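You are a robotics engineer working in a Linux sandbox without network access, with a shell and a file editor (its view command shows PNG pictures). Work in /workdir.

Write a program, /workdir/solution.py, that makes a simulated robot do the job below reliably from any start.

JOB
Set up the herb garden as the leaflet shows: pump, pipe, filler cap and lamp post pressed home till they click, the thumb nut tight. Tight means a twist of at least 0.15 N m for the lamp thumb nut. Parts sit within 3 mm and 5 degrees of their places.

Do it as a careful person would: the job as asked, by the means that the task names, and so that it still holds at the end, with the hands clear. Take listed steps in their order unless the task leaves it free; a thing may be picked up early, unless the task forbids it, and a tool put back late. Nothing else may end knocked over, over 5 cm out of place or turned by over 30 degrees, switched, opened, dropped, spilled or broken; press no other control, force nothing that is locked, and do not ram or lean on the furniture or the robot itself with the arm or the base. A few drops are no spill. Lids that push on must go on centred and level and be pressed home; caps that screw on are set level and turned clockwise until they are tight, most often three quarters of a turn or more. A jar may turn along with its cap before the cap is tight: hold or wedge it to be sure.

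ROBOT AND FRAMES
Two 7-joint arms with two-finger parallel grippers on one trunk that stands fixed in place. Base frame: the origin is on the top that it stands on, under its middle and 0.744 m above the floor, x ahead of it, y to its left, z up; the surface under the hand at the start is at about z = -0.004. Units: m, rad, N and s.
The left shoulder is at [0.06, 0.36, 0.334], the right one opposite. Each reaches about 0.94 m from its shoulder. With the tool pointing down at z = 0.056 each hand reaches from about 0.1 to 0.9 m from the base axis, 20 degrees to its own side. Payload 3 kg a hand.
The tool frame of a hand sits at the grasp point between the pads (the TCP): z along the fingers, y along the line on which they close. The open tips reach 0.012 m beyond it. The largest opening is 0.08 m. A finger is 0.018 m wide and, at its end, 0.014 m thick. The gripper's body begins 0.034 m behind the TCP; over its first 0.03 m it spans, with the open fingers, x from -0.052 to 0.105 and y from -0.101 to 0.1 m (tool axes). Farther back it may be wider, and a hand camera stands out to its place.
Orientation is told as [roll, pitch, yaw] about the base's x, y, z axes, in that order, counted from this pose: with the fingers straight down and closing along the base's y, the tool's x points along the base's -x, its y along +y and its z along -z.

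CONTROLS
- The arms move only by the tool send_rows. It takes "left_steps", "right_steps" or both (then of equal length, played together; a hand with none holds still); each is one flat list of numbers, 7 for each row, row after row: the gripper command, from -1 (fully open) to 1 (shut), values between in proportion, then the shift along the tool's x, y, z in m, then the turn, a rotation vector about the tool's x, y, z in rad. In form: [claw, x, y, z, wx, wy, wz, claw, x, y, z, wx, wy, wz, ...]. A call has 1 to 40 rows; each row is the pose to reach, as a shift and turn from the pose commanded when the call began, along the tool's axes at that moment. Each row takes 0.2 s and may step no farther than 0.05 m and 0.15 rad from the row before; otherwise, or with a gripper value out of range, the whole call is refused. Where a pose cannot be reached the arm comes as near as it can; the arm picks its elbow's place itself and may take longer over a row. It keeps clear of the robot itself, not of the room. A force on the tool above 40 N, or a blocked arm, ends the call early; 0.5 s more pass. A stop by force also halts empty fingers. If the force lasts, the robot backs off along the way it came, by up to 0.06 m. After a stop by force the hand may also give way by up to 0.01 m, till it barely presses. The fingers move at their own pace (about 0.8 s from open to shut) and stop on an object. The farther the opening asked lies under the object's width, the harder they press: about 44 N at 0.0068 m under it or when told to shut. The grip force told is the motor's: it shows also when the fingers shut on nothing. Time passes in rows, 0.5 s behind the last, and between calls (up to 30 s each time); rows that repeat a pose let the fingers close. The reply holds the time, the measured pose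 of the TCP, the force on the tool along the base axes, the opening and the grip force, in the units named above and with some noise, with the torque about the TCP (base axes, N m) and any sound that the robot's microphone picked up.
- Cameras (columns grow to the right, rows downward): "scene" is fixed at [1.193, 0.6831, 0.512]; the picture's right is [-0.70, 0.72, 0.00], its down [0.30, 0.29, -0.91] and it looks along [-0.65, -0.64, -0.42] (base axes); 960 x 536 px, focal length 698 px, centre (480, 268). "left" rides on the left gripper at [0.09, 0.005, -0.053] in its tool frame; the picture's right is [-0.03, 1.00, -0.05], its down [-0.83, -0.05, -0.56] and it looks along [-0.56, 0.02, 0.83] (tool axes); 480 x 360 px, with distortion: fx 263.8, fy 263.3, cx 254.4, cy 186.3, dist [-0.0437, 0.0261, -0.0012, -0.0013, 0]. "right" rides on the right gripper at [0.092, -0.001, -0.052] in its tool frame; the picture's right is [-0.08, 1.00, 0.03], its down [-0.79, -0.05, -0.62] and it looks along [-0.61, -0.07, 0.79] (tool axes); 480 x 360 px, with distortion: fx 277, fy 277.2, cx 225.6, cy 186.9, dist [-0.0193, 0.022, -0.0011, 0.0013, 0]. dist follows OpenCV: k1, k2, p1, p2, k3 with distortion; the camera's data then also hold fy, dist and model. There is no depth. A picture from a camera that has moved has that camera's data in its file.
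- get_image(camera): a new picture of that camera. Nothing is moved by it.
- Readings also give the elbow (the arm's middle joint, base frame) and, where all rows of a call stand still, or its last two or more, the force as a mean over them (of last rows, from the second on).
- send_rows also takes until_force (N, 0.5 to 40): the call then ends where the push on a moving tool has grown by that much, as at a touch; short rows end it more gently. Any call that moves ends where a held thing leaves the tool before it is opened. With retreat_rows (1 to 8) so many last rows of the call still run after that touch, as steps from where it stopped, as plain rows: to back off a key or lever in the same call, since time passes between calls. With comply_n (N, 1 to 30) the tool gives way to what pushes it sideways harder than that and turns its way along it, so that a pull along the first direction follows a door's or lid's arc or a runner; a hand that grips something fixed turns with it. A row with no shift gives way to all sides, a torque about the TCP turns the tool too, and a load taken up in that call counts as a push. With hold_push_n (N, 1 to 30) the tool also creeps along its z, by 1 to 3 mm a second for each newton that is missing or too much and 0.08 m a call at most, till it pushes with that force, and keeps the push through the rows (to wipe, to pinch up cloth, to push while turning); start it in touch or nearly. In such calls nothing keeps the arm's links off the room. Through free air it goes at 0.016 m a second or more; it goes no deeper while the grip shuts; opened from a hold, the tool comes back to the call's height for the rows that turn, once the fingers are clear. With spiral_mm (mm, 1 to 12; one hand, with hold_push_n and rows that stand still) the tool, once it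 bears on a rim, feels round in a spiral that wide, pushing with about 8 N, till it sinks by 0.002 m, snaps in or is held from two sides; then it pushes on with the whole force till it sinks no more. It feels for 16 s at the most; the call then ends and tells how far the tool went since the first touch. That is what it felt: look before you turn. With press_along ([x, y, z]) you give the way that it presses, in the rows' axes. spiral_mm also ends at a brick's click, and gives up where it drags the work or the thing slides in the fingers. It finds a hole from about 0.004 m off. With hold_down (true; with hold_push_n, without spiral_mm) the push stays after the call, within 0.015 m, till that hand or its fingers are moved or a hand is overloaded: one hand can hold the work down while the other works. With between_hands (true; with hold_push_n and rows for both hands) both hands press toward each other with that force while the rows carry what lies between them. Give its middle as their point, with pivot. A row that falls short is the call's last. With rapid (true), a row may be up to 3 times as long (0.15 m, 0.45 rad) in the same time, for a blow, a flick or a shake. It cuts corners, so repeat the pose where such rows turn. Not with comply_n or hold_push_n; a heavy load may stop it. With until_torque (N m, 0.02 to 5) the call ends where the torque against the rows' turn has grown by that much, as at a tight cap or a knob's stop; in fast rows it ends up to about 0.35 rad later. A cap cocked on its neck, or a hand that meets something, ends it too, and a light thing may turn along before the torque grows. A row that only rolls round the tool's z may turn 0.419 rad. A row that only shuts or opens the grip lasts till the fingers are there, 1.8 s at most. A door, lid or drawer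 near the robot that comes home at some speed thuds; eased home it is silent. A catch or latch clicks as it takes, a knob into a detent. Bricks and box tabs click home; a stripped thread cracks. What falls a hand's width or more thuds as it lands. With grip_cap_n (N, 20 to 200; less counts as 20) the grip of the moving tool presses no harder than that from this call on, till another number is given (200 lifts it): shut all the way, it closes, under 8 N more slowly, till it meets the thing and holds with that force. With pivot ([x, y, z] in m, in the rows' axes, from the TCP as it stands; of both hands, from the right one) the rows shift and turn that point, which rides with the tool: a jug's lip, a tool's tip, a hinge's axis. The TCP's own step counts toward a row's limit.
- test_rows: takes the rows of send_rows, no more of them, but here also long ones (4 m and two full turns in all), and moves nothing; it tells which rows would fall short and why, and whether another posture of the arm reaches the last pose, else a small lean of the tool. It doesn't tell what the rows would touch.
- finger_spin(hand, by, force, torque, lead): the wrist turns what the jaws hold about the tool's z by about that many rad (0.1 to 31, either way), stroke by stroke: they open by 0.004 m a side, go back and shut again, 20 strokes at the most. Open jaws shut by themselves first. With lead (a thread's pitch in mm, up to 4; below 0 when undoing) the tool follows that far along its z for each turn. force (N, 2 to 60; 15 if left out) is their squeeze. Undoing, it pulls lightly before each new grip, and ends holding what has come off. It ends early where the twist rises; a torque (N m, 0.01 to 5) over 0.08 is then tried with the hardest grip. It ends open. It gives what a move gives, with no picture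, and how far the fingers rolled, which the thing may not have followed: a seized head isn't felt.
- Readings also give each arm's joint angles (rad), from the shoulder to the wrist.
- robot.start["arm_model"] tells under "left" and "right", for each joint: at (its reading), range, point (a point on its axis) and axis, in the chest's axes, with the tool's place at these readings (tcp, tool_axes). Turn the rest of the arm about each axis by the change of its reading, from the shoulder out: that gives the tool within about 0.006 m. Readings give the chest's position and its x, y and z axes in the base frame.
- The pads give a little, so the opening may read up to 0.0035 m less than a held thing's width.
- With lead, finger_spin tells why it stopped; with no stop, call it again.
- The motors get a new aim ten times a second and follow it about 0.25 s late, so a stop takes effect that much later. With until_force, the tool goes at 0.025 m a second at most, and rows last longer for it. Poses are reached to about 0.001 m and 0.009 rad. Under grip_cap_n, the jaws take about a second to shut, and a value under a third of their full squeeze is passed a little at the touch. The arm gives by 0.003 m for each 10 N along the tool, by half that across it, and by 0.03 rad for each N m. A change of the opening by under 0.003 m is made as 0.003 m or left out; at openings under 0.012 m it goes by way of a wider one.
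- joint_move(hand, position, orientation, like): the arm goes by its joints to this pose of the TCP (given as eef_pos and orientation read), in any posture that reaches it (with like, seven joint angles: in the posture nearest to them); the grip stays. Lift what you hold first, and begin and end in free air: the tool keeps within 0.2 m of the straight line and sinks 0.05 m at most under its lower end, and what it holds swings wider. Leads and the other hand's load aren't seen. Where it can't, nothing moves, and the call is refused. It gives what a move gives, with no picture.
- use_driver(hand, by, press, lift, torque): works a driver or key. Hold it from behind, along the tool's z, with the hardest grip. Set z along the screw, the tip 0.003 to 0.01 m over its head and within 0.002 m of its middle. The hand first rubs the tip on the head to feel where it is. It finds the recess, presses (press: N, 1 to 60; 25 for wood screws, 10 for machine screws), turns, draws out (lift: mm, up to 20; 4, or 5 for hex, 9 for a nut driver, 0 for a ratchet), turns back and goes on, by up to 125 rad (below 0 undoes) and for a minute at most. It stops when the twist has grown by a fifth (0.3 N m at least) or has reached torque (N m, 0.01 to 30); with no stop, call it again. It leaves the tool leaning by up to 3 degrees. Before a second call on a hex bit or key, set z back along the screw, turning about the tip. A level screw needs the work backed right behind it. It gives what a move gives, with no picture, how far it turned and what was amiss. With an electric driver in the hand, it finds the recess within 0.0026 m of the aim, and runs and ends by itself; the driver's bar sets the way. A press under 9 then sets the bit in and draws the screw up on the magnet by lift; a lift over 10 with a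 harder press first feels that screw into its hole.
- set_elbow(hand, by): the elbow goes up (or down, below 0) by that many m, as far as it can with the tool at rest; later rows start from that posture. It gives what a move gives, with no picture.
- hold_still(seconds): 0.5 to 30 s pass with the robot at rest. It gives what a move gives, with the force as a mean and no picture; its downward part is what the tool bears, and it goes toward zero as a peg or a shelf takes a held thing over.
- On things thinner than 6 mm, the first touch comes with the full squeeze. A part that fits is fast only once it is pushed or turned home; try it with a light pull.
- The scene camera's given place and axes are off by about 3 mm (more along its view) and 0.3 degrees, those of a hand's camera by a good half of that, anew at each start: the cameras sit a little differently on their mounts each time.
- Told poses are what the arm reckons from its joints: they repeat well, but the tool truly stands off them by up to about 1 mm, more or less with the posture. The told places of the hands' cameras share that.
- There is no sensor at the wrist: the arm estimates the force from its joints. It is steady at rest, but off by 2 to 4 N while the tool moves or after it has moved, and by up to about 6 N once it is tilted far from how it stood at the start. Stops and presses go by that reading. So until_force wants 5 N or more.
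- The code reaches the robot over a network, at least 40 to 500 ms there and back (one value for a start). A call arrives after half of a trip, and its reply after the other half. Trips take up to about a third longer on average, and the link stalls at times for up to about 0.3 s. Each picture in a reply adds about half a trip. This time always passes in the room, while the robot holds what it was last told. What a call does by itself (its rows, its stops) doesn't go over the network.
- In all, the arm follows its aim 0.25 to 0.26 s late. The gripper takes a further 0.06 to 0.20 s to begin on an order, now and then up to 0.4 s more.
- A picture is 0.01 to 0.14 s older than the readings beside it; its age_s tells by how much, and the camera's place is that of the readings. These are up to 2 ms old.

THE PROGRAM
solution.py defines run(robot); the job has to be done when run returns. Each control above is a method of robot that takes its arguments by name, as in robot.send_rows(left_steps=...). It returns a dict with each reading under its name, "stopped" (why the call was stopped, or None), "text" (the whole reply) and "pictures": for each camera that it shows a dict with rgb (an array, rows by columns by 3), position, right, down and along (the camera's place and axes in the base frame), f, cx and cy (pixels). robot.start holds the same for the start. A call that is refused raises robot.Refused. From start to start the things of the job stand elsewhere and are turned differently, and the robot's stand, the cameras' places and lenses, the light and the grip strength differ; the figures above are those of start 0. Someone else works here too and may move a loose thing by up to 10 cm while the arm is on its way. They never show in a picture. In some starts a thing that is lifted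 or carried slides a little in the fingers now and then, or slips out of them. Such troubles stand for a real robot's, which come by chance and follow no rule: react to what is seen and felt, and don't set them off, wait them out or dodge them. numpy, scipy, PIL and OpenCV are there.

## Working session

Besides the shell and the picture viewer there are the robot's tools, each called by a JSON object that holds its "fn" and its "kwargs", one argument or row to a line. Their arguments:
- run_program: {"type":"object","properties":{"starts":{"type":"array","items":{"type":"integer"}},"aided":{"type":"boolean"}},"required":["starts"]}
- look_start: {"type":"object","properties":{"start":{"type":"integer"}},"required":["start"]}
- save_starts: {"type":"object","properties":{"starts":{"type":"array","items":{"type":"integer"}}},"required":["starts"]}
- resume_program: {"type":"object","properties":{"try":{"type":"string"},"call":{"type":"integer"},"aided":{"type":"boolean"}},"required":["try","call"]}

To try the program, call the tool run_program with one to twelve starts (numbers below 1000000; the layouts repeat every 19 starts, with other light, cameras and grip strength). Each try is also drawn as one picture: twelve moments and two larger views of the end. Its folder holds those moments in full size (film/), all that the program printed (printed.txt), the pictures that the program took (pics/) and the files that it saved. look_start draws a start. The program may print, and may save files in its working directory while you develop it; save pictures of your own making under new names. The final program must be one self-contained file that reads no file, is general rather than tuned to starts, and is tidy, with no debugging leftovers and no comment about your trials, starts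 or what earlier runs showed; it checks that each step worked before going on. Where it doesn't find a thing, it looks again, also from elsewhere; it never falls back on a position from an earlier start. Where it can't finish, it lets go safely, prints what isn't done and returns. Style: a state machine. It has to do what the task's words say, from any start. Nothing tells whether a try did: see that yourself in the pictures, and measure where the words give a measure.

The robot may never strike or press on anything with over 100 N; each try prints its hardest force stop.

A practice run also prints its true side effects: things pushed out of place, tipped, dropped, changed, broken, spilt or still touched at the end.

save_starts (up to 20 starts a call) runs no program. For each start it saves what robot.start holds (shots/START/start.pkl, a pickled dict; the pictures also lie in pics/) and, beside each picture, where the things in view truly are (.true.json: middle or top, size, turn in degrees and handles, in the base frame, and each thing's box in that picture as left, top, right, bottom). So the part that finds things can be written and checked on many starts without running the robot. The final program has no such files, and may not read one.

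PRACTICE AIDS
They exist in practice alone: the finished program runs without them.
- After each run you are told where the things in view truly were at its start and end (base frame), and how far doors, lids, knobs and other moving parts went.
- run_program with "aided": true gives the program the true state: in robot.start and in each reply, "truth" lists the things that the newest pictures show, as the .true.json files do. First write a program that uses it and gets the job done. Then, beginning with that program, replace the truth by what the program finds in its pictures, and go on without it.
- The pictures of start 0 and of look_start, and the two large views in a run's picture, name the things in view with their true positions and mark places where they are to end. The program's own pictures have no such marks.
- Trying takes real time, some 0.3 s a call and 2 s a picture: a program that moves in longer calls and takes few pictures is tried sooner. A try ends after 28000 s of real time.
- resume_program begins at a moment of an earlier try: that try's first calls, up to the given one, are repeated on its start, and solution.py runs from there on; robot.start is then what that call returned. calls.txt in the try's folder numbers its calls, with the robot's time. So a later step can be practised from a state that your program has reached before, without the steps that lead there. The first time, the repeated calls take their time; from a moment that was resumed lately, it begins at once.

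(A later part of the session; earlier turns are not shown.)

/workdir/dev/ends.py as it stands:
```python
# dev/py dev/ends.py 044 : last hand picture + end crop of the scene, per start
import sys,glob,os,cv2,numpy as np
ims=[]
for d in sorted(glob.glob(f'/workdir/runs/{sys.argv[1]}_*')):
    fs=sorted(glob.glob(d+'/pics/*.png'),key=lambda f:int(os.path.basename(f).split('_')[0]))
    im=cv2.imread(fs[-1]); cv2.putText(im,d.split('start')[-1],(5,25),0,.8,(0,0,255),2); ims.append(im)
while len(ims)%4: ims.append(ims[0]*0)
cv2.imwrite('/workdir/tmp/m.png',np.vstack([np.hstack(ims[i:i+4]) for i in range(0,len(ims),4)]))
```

{"fn": "run_program", "kwargs": {
  "starts": [400,401,402,403,404,405,406,407],
  "aided": false
}}

```text
start 400: the program ran to its end; ended at 971 s after 549 calls; force stops 0; side effects: none; picture: runs/054_start400/film.png
truly, at the start (base frame, m): herb garden tank middle [0.443, -0.021, 0.039], turned 84.0 degrees; planting deck middle [0.485, -0.399, 0.016], turned -10.0 degrees; net pot middle [0.555, -0.297, 0.027], turned 43.0 degrees; seed plug middle [0.455, -0.23, 0.033]; sprouting dome middle [0.614, -0.317, 0.021], turned -177.0 degrees; net pot middle [0.629, -0.086, 0.027], turned 68.0 degrees; seed plug middle [0.612, -0.252, 0.033]; sprouting dome middle [0.594, -0.145, 0.021], turned -58.0 degrees; net pot middle [0.641, -0.024, 0.027], turned 29.0 degrees; seed plug middle [0.503, -0.243, 0.033]; sprouting dome middle [0.465, -0.294, 0.021], turned 172.0 degrees; net pot middle [0.637, 0.048, 0.027], turned -5.0 degrees; seed plug middle [0.301, -0.188, 0.029]; sprouting dome middle [0.301, -0.258, 0.017], turned -86.0 degrees; water gauge middle [0.716, 0.138, 0.04], turned 2.0 degrees; grow lamp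 middle [0.56, 0.33, 0.013], turned 167.0 degrees
truly, at the end (base frame, m): herb garden tank middle [0.442, -0.021, 0.039], turned 84.0 degrees; planting deck middle [0.459, -0.022, 0.086], turned 84.0 degrees; net pot middle [0.472, -0.124, 0.063], turned 21.0 degrees; seed plug middle [0.486, 0.008, 0.072]; sprouting dome middle [0.472, -0.123, 0.1], turned -153.0 degrees; net pot middle [0.479, -0.057, 0.063], turned 137.0 degrees; seed plug middle [0.472, -0.124, 0.072]; sprouting dome middle [0.492, 0.076, 0.1], turned -124.0 degrees; net pot middle [0.486, 0.008, 0.063], turned -22.0 degrees; seed plug middle [0.479, -0.057, 0.072]; sprouting dome middle [0.479, -0.057, 0.1], turned -149.0 degrees; net pot middle [0.492, 0.075, 0.063], turned 20.0 degrees; seed plug middle [0.492, 0.075, 0.072]; sprouting dome middle [0.486, 0.008, 0.1], turned -92.0 degrees; water gauge middle [0.413, -0.13, 0.058], turned -80.0 degrees; grow lamp middle [0.432, -0.021, 0.231], turned 83.0 degrees
The pump has clicked home
The pipe has clicked home
The deck is in place
The pot is in place
The pot is in place
The pot is in place
The pot is in place
The plug is in place
The plug is in place
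The plug is in place
The plug is in place
The dome is in place
The dome is in place
The dome is in place
The dome is in place
The cap has clicked home
The gauge is in place
The post has clicked home
The lamp is in place
The nut is tight
The lamp stands 1.2 degrees off the tank's line
The herb garden is set up

start 401: the program ran to its end; ended at 1080 s after 515 calls; force stops 0; side effects: none; picture: runs/054_start401/film.png
truly, at the start (base frame, m): herb garden tank middle [0.491, -0.118, 0.032], turned 87.0 degrees; planting deck middle [0.551, -0.501, 0.012], turned -12.0 degrees; net pot middle [0.675, -0.184, 0.022], turned -20.0 degrees; seed plug middle [0.7, -0.342, 0.026]; sprouting dome middle [0.689, -0.396, 0.016], turned -142.0 degrees; net pot middle [0.542, -0.384, 0.022], turned 25.0 degrees; seed plug middle [0.608, -0.321, 0.026]; sprouting dome middle [0.687, -0.118, 0.016], turned -177.0 degrees; net pot middle [0.632, -0.237, 0.022], turned -52.0 degrees; seed plug middle [0.524, -0.334, 0.026]; sprouting dome middle [0.606, -0.379, 0.016], turned -95.0 degrees; net pot middle [0.732, -0.05, 0.022], turned 90.0 degrees; seed plug middle [0.418, -0.358, 0.026]; sprouting dome middle [0.35, -0.415, 0.012], turned 88.0 degrees; water gauge middle [0.713, 0.134, 0.033], turned -54.0 degrees; grow lamp middle [0.555, 0.231, 0.008], turned 172.0 degrees
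truly, at the end (base frame, m): herb garden tank middle [0.491, -0.118, 0.032], turned 87.0 degrees; planting deck middle [0.505, -0.119, 0.074], turned 87.0 degrees; net pot middle [0.528, -0.09, 0.053], turned -52.0 degrees; seed plug middle [0.525, -0.15, 0.062]; sprouting dome middle [0.524, -0.15, 0.087], turned -85.0 degrees; net pot middle [0.523, -0.21, 0.053], turned 7.0 degrees; seed plug middle [0.531, -0.031, 0.062]; sprouting dome middle [0.531, -0.031, 0.087], turned -165.0 degrees; net pot middle [0.525, -0.15, 0.053], turned -99.0 degrees; seed plug middle [0.528, -0.09, 0.062]; sprouting dome middle [0.528, -0.091, 0.087], turned -68.0 degrees; net pot middle [0.531, -0.031, 0.053], turned 147.0 degrees; seed plug middle [0.523, -0.21, 0.062]; sprouting dome middle [0.523, -0.209, 0.087], turned 41.0 degrees; water gauge middle [0.47, -0.218, 0.048], turned -132.0 degrees; grow lamp middle [0.481, -0.119, 0.205], turned 86.0 degrees
The pump has clicked home
The pipe has clicked home
The deck is in place
The pot is in place
The pot is in place
The pot is in place
The pot is in place
The plug is in place
The plug is in place
The plug is in place
The plug is in place
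The dome is in place
The dome is in place
The dome is in place
The dome is in place
The cap has clicked home
The gauge is in place
The post has clicked home
The lamp is in place
The nut is tight
The lamp stands 1.2 degrees off the tank's line
The herb garden is set up

start 402: the program ran to its end; ended at 1049 s after 532 calls; force stops 0; side effects: none; picture: runs/054_start402/film.png
truly, at the start (base frame, m): herb garden tank middle [0.383, -0.024, 0.034], turned 100.0 degrees; planting deck middle [0.462, -0.432, 0.013], turned 6.0 degrees; net pot middle [0.614, -0.163, 0.023], turned -139.0 degrees; seed plug middle [0.667, 0.175, 0.028]; sprouting dome middle [0.626, -0.024, 0.017], turned 169.0 degrees; net pot middle [0.527, -0.328, 0.023], turned 53.0 degrees; seed plug middle [0.516, -0.279, 0.028]; sprouting dome middle [0.345, -0.328, 0.017], turned 125.0 degrees; net pot middle [0.61, -0.33, 0.023], turned -32.0 degrees; seed plug middle [0.445, -0.274, 0.028]; sprouting dome middle [0.427, -0.321, 0.017], turned -80.0 degrees; net pot middle [0.607, 0.035, 0.023], turned 104.0 degrees; seed plug middle [0.31, -0.195, 0.024]; sprouting dome middle [0.627, -0.088, 0.017], turned -109.0 degrees; water gauge middle [0.546, -0.254, 0.035], turned -18.0 degrees; grow lamp middle [0.501, 0.322, 0.009], turned 178.0 degrees
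truly, at the end (base frame, m): herb garden tank middle [0.383, -0.024, 0.034], turned 100.0 degrees; planting deck middle [0.398, -0.022, 0.078], turned 100.0 degrees; net pot middle [0.414, 0.012, 0.056], turned -159.0 degrees; seed plug middle [0.404, 0.073, 0.065]; sprouting dome middle [0.404, 0.072, 0.091], turned 163.0 degrees; net pot middle [0.424, -0.049, 0.056], turned 19.0 degrees; seed plug middle [0.435, -0.108, 0.065]; sprouting dome middle [0.434, -0.108, 0.091], turned -118.0 degrees; net pot middle [0.435, -0.109, 0.056], turned -22.0 degrees; seed plug middle [0.424, -0.049, 0.065]; sprouting dome middle [0.424, -0.049, 0.091], turned -9.0 degrees; net pot middle [0.404, 0.073, 0.056], turned 145.0 degrees; seed plug middle [0.414, 0.012, 0.065]; sprouting dome middle [0.414, 0.011, 0.091], turned -107.0 degrees; water gauge middle [0.384, -0.13, 0.051], turned -54.0 degrees; grow lamp middle [0.373, -0.026, 0.213], turned 99.0 degrees
The pump has clicked home
The pipe has clicked home
The deck is in place
The pot is in place
The pot is in place
The pot is in place
The pot is in place
The plug is in place
The plug is in place
The plug is in place
The plug is in place
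The dome is in place
The dome is in place
The dome is in place
The dome is in place
The cap has clicked home
The gauge is in place
The post has clicked home
The lamp is in place
The nut is tight
The lamp stands 0.3 degrees off the tank's line
The herb garden is set up

start 403: the program ran to its end; ended at 1048 s after 586 calls; force stops 0; side effects: none; picture: runs/054_start403/film.png
truly, at the start (base frame, m): herb garden tank middle [0.393, -0.02, 0.032], turned 74.0 degrees; planting deck middle [0.419, -0.422, 0.012], turned 157.0 degrees; net pot middle [0.517, -0.193, 0.021], turned -105.0 degrees; seed plug middle [0.57, -0.289, 0.026]; sprouting dome middle [0.565, -0.121, 0.016], turned -128.0 degrees; net pot middle [0.535, -0.36, 0.022], turned -177.0 degrees; seed plug middle [0.444, -0.288, 0.026]; sprouting dome middle [0.474, -0.331, 0.016], turned -78.0 degrees; net pot middle [0.559, -0.059, 0.021], turned -26.0 degrees; seed plug middle [0.425, -0.255, 0.026]; sprouting dome middle [0.39, -0.311, 0.016], turned -124.0 degrees; net pot middle [0.32, -0.276, 0.022], turned 128.0 degrees; seed plug middle [0.284, -0.181, 0.022]; sprouting dome middle [0.589, 0.002, 0.016], turned 57.0 degrees; water gauge middle [0.666, 0.116, 0.032], turned -171.0 degrees; grow lamp middle [0.549, 0.296, 0.008], turned 171.0 degrees
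truly, at the end (base frame, m): herb garden tank middle [0.392, -0.019, 0.032], turned 74.0 degrees; planting deck middle [0.406, -0.024, 0.073], turned 74.0 degrees; net pot middle [0.434, -0.001, 0.052], turned -17.0 degrees; seed plug middle [0.401, -0.113, 0.061]; sprouting dome middle [0.433, -0.001, 0.085], turned -145.0 degrees; net pot middle [0.401, -0.113, 0.052], turned -103.0 degrees; seed plug middle [0.417, -0.057, 0.061]; sprouting dome middle [0.401, -0.113, 0.085], turned -49.0 degrees; net pot middle [0.451, 0.055, 0.052], turned 32.0 degrees; seed plug middle [0.434, 0.0, 0.061]; sprouting dome middle [0.418, -0.056, 0.085], turned -96.0 degrees; net pot middle [0.418, -0.057, 0.052], turned -159.0 degrees; seed plug middle [0.451, 0.055, 0.061]; sprouting dome middle [0.451, 0.055, 0.085], turned 130.0 degrees; water gauge middle [0.349, -0.11, 0.048], turned -143.0 degrees; grow lamp middle [0.383, -0.017, 0.201], turned 73.0 degrees
The pump has clicked home
The pipe has clicked home
The deck is in place
The pot is in place
Trouble in GRASP: the fingers met something above the pot
The pot is in place
The pot is in place
The pot is in place
The plug is in place
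The plug is in place
The plug is in place
The plug is in place
The dome is in place
The dome is in place
The dome is in place
The dome is in place
The cap has clicked home
The gauge is in place
The post has clicked home
The lamp is in place
The nut is tight
The lamp stands 0.3 degrees off the tank's line
The herb garden is set up

start 404: the program ran to its end; ended at 1052 s after 540 calls; force stops 1, the hardest at 40 N; side effects: none; picture: runs/054_start404/film.png
truly, at the start (base frame, m): herb garden tank middle [0.414, -0.008, 0.033], turned 125.0 degrees; planting deck middle [0.55, -0.377, 0.011], turned 8.0 degrees; net pot middle [0.415, -0.293, 0.022], turned -42.0 degrees; seed plug middle [0.567, -0.207, 0.027]; sprouting dome middle [0.645, -0.269, 0.016], turned -6.0 degrees; net pot middle [0.612, -0.034, 0.022], turned -2.0 degrees; seed plug middle [0.603, 0.251, 0.027]; sprouting dome middle [0.557, -0.272, 0.016], turned -80.0 degrees; net pot middle [0.484, -0.28, 0.022], turned 122.0 degrees; seed plug middle [0.476, -0.195, 0.027]; sprouting dome middle [0.609, 0.038, 0.016], turned 3.0 degrees; net pot middle [0.61, 0.123, 0.022], turned 70.0 degrees; seed plug middle [0.244, -0.273, 0.023]; sprouting dome middle [0.619, -0.094, 0.016], turned 96.0 degrees; water gauge middle [0.612, -0.177, 0.034], turned 160.0 degrees; grow lamp middle [0.379, 0.346, 0.008], turned -166.0 degrees
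truly, at the end (base frame, m): herb garden tank middle [0.414, -0.008, 0.033], turned 125.0 degrees; planting deck middle [0.426, 0.0, 0.077], turned 125.0 degrees; net pot middle [0.499, -0.062, 0.055], turned -24.0 degrees; seed plug middle [0.463, -0.012, 0.064]; sprouting dome middle [0.462, -0.013, 0.091], turned 73.0 degrees; net pot middle [0.427, 0.038, 0.055], turned -43.0 degrees; seed plug middle [0.391, 0.09, 0.064]; sprouting dome middle [0.498, -0.063, 0.091], turned -60.0 degrees; net pot middle [0.463, -0.012, 0.055], turned 112.0 degrees; seed plug middle [0.426, 0.038, 0.064]; sprouting dome middle [0.391, 0.089, 0.091], turned 23.0 degrees; net pot middle [0.391, 0.09, 0.055], turned 45.0 degrees; seed plug middle [0.499, -0.062, 0.064]; sprouting dome middle [0.426, 0.038, 0.091], turned 71.0 degrees; water gauge middle [0.461, -0.105, 0.05], turned 150.0 degrees; grow lamp middle [0.406, -0.014, 0.214], turned 125.0 degrees
The pump has clicked home
The pipe has clicked home
The deck is in place
The pot is in place
The pot is in place
The pot is in place
The pot is in place
The plug is in place
The plug is in place
The plug is in place
The plug is in place
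The dome is in place
The dome is in place
The dome is in place
The dome is in place
The cap has clicked home
The gauge is in place
The post has clicked home
The lamp is in place
The nut is tight
The lamp stands 0.3 degrees off the tank's line
The herb garden is set up

start 405: the program ran to its end; ended at 1110 s after 585 calls; force stops 0; side effects: none; picture: runs/054_start405/film.png
truly, at the start (base frame, m): herb garden tank middle [0.386, -0.034, 0.028], turned 85.0 degrees; planting deck middle [0.417, -0.412, 0.008], turned -14.0 degrees; net pot middle [0.599, 0.038, 0.018], turned 150.0 degrees; seed plug middle [0.591, 0.195, 0.022]; sprouting dome middle [0.554, -0.185, 0.012], turned 83.0 degrees; net pot middle [0.389, -0.305, 0.018], turned -79.0 degrees; seed plug middle [0.449, -0.267, 0.023]; sprouting dome middle [0.577, -0.1, 0.012], turned -162.0 degrees; net pot middle [0.311, -0.284, 0.018], turned 135.0 degrees; seed plug middle [0.388, -0.238, 0.023]; sprouting dome middle [0.589, -0.021, 0.012], turned 61.0 degrees; net pot middle [0.484, -0.305, 0.018], turned -59.0 degrees; seed plug middle [0.228, -0.254, 0.018]; sprouting dome middle [0.54, -0.344, 0.012], turned 164.0 degrees; water gauge middle [0.586, -0.271, 0.029], turned -22.0 degrees; grow lamp middle [0.509, 0.289, 0.004], turned 177.0 degrees
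truly, at the end (base frame, m): herb garden tank middle [0.385, -0.034, 0.028], turned 85.0 degrees; planting deck middle [0.399, -0.036, 0.069], turned 85.0 degrees; net pot middle [0.427, 0.051, 0.049], turned 175.0 degrees; seed plug middle [0.427, 0.051, 0.057]; sprouting dome middle [0.417, -0.067, 0.082], turned 32.0 degrees; net pot middle [0.417, -0.067, 0.049], turned 5.0 degrees; seed plug middle [0.412, -0.126, 0.057]; sprouting dome middle [0.422, -0.009, 0.082], turned -166.0 degrees; net pot middle [0.422, -0.008, 0.049], turned -34.0 degrees; seed plug middle [0.422, -0.008, 0.057]; sprouting dome middle [0.426, 0.05, 0.082], turned 56.0 degrees; net pot middle [0.412, -0.126, 0.049], turned -16.0 degrees; seed plug middle [0.417, -0.067, 0.057]; sprouting dome middle [0.412, -0.126, 0.082], turned -155.0 degrees; water gauge middle [0.36, -0.133, 0.044], turned -72.0 degrees; grow lamp middle [0.376, -0.034, 0.199], turned 84.0 degrees
The pump has clicked home
The pipe has clicked home
The deck is in place
The pot is in place
The pot is in place
The pot is in place
The pot is in place
The plug is in place
The plug is in place
The plug is in place
The plug is in place
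The dome is in place
The dome is in place
The dome is in place
The dome is in place
The cap has clicked home
The gauge is in place
Trouble in HAND_OVER: the post has slipped out
The post has clicked home
The lamp is in place
The nut is tight
The lamp stands 1.2 degrees off the tank's line
The herb garden is set up

start 406: the program ran to its end; ended at 972 s after 527 calls; force stops 0; side effects: none; picture: runs/054_start406/film.png
truly, at the start (base frame, m): herb garden tank middle [0.548, -0.106, 0.028], turned -97.0 degrees; planting deck middle [0.573, -0.509, 0.008], turned -17.0 degrees; net pot middle [0.691, -0.227, 0.018], turned 163.0 degrees; seed plug middle [0.693, -0.373, 0.022]; sprouting dome middle [0.711, -0.024, 0.012], turned -143.0 degrees; net pot middle [0.484, -0.371, 0.018], turned 11.0 degrees; seed plug middle [0.644, -0.355, 0.022]; sprouting dome middle [0.628, -0.416, 0.012], turned 113.0 degrees; net pot middle [0.687, -0.09, 0.018], turned -176.0 degrees; seed plug middle [0.56, -0.31, 0.022]; sprouting dome middle [0.554, -0.364, 0.012], turned 89.0 degrees; net pot middle [0.713, -0.447, 0.018], turned 158.0 degrees; seed plug middle [0.4, -0.294, 0.019]; sprouting dome middle [0.697, -0.155, 0.012], turned -40.0 degrees; water gauge middle [0.735, 0.064, 0.029], turned -144.0 degrees; grow lamp middle [0.608, 0.232, 0.005], turned 178.0 degrees
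truly, at the end (base frame, m): herb garden tank middle [0.548, -0.106, 0.028], turned -96.0 degrees; planting deck middle [0.534, -0.105, 0.069], turned -96.0 degrees; net pot middle [0.517, -0.073, 0.049], turned -111.0 degrees; seed plug middle [0.504, -0.19, 0.057]; sprouting dome middle [0.523, -0.015, 0.082], turned 91.0 degrees; net pot middle [0.51, -0.131, 0.049], turned -10.0 degrees; seed plug middle [0.51, -0.132, 0.057]; sprouting dome middle [0.503, -0.19, 0.082], turned 137.0 degrees; net pot middle [0.523, -0.015, 0.049], turned 133.0 degrees; seed plug middle [0.517, -0.073, 0.057]; sprouting dome middle [0.509, -0.131, 0.082], turned 113.0 degrees; net pot middle [0.504, -0.19, 0.049], turned -103.0 degrees; seed plug middle [0.523, -0.015, 0.058]; sprouting dome middle [0.517, -0.073, 0.082], turned -76.0 degrees; water gauge middle [0.575, -0.009, 0.044], turned -90.0 degrees; grow lamp middle [0.557, -0.106, 0.198], turned -97.0 degrees
The pump has clicked home
The pipe has clicked home
The deck is in place
The pot is in place
The pot is in place
The pot is in place
The pot is in place
The plug is in place
The plug is in place
The plug is in place
The plug is in place
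The dome is in place
The dome is in place
The dome is in place
The dome is in place
The cap has clicked home
The gauge is in place
The post has clicked home
The lamp is in place
The nut is tight
The lamp stands 1.0 degrees off the tank's line
The herb garden is set up

start 407: the program ran to its end; ended at 1021 s after 549 calls; force stops 0; side effects: none; picture: runs/054_start407/film.png
truly, at the start (base frame, m): herb garden tank middle [0.469, -0.134, 0.031], turned 89.0 degrees; planting deck middle [0.464, -0.508, 0.01], turned -13.0 degrees; net pot middle [0.525, -0.405, 0.021], turned 111.0 degrees; seed plug middle [0.612, -0.344, 0.025]; sprouting dome middle [0.649, -0.121, 0.015], turned 166.0 degrees; net pot middle [0.413, -0.387, 0.021], turned 56.0 degrees; seed plug middle [0.477, -0.357, 0.025]; sprouting dome middle [0.645, -0.255, 0.015], turned -59.0 degrees; net pot middle [0.584, -0.417, 0.021], turned 177.0 degrees; seed plug middle [0.44, -0.308, 0.025]; sprouting dome middle [0.638, -0.189, 0.015], turned -121.0 degrees; net pot middle [0.346, -0.385, 0.021], turned -1.0 degrees; seed plug middle [0.319, -0.223, 0.021]; sprouting dome middle [0.64, -0.054, 0.015], turned -76.0 degrees; water gauge middle [0.748, 0.106, 0.028], turned -55.0 degrees; grow lamp middle [0.535, 0.229, 0.007], turned 168.0 degrees
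truly, at the end (base frame, m): herb garden tank middle [0.469, -0.134, 0.031], turned 89.0 degrees; planting deck middle [0.483, -0.134, 0.075], turned 89.0 degrees; net pot middle [0.503, -0.165, 0.053], turned 95.0 degrees; seed plug middle [0.503, -0.165, 0.062]; sprouting dome middle [0.505, -0.102, 0.088], turned 105.0 degrees; net pot middle [0.506, -0.102, 0.053], turned 39.0 degrees; seed plug middle [0.503, -0.226, 0.062]; sprouting dome middle [0.504, -0.226, 0.088], turned -135.0 degrees; net pot middle [0.503, -0.226, 0.053], turned -93.0 degrees; seed plug middle [0.506, -0.102, 0.062]; sprouting dome middle [0.504, -0.165, 0.088], turned -167.0 degrees; net pot middle [0.505, -0.042, 0.053], turned -14.0 degrees; seed plug middle [0.505, -0.042, 0.062]; sprouting dome middle [0.506, -0.042, 0.088], turned -152.0 degrees; water gauge middle [0.45, -0.238, 0.048], turned -116.0 degrees; grow lamp middle [0.459, -0.135, 0.21], turned 88.0 degrees
The pump has clicked home
The pipe has clicked home
The deck is in place
The pot is in place
The pot is in place
The pot is in place
The pot is in place
The plug is in place
The plug is in place
The plug is in place
The plug is in place
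The dome is in place
The dome is in place
The dome is in place
The dome is in place
The cap has clicked home
The gauge is in place
The post has clicked home
The lamp is in place
The nut is tight
The lamp stands 1.2 degrees off the tank's line
The herb garden is set up
```

```bash
cd /workdir; dev/py dev/ends.py 054; ls runs/054_start403 | head; cat dev/verdict.py
```

```text
calls.txt
film
film.png
pics
printed.txt
solution.py
# dev/py dev/verdict.py 039 : errors of the parts against their places (level, z), from the last truth
exec(open('/workdir/dev/rv.py').read())
for f in sorted(glob.glob(f'/workdir/runs/{sys.argv[1]}_*/truth.jsonl')):
    r=f.split('/')[3]
    if not glob.glob(f'/workdir/runs/{r}/st/*end*'): continue
    T=json.loads(open(f).readlines()[-1])[1]; g=lambda n:[t for t in T if n in t['name']]; j=job(r,'*end'); s=j.bench.size; R=j.bench.tank.pose.R
    tk=g('tank')[0]; o=np.array(tk['centre'])-R@(0,.0152*s,.0401*s); L=lambda t:(np.array(t['centre'])-o)@R*1e3; H=POT_HOLES
    N={'deck':[(0,0,84.8)],'pot':[(*h,62.3) for h in H],'plug':[(*h,71.3) for h in H],'dome':[(*h,98) for h in H],'gauge':[(-106.9,32.6,57.3)],'lamp':[(0,25.1,223.2)]}
    out=[]
    for k,P in N.items():
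        e=[min((L(t)-np.array(p)*s for p in P),key=np.linalg.norm) for t in g(k)]
        out.append(f"{k} {max(map(np.linalg.norm,e)):.1f}/{max(t.get('tilt',0) for t in g(k)):.0f}" if e else k+' -')
    print(r,'|'.join(out),'yaw',(g('lamp')[0]['yaw']-tk['yaw']+180)%360-180 if e else '')
```

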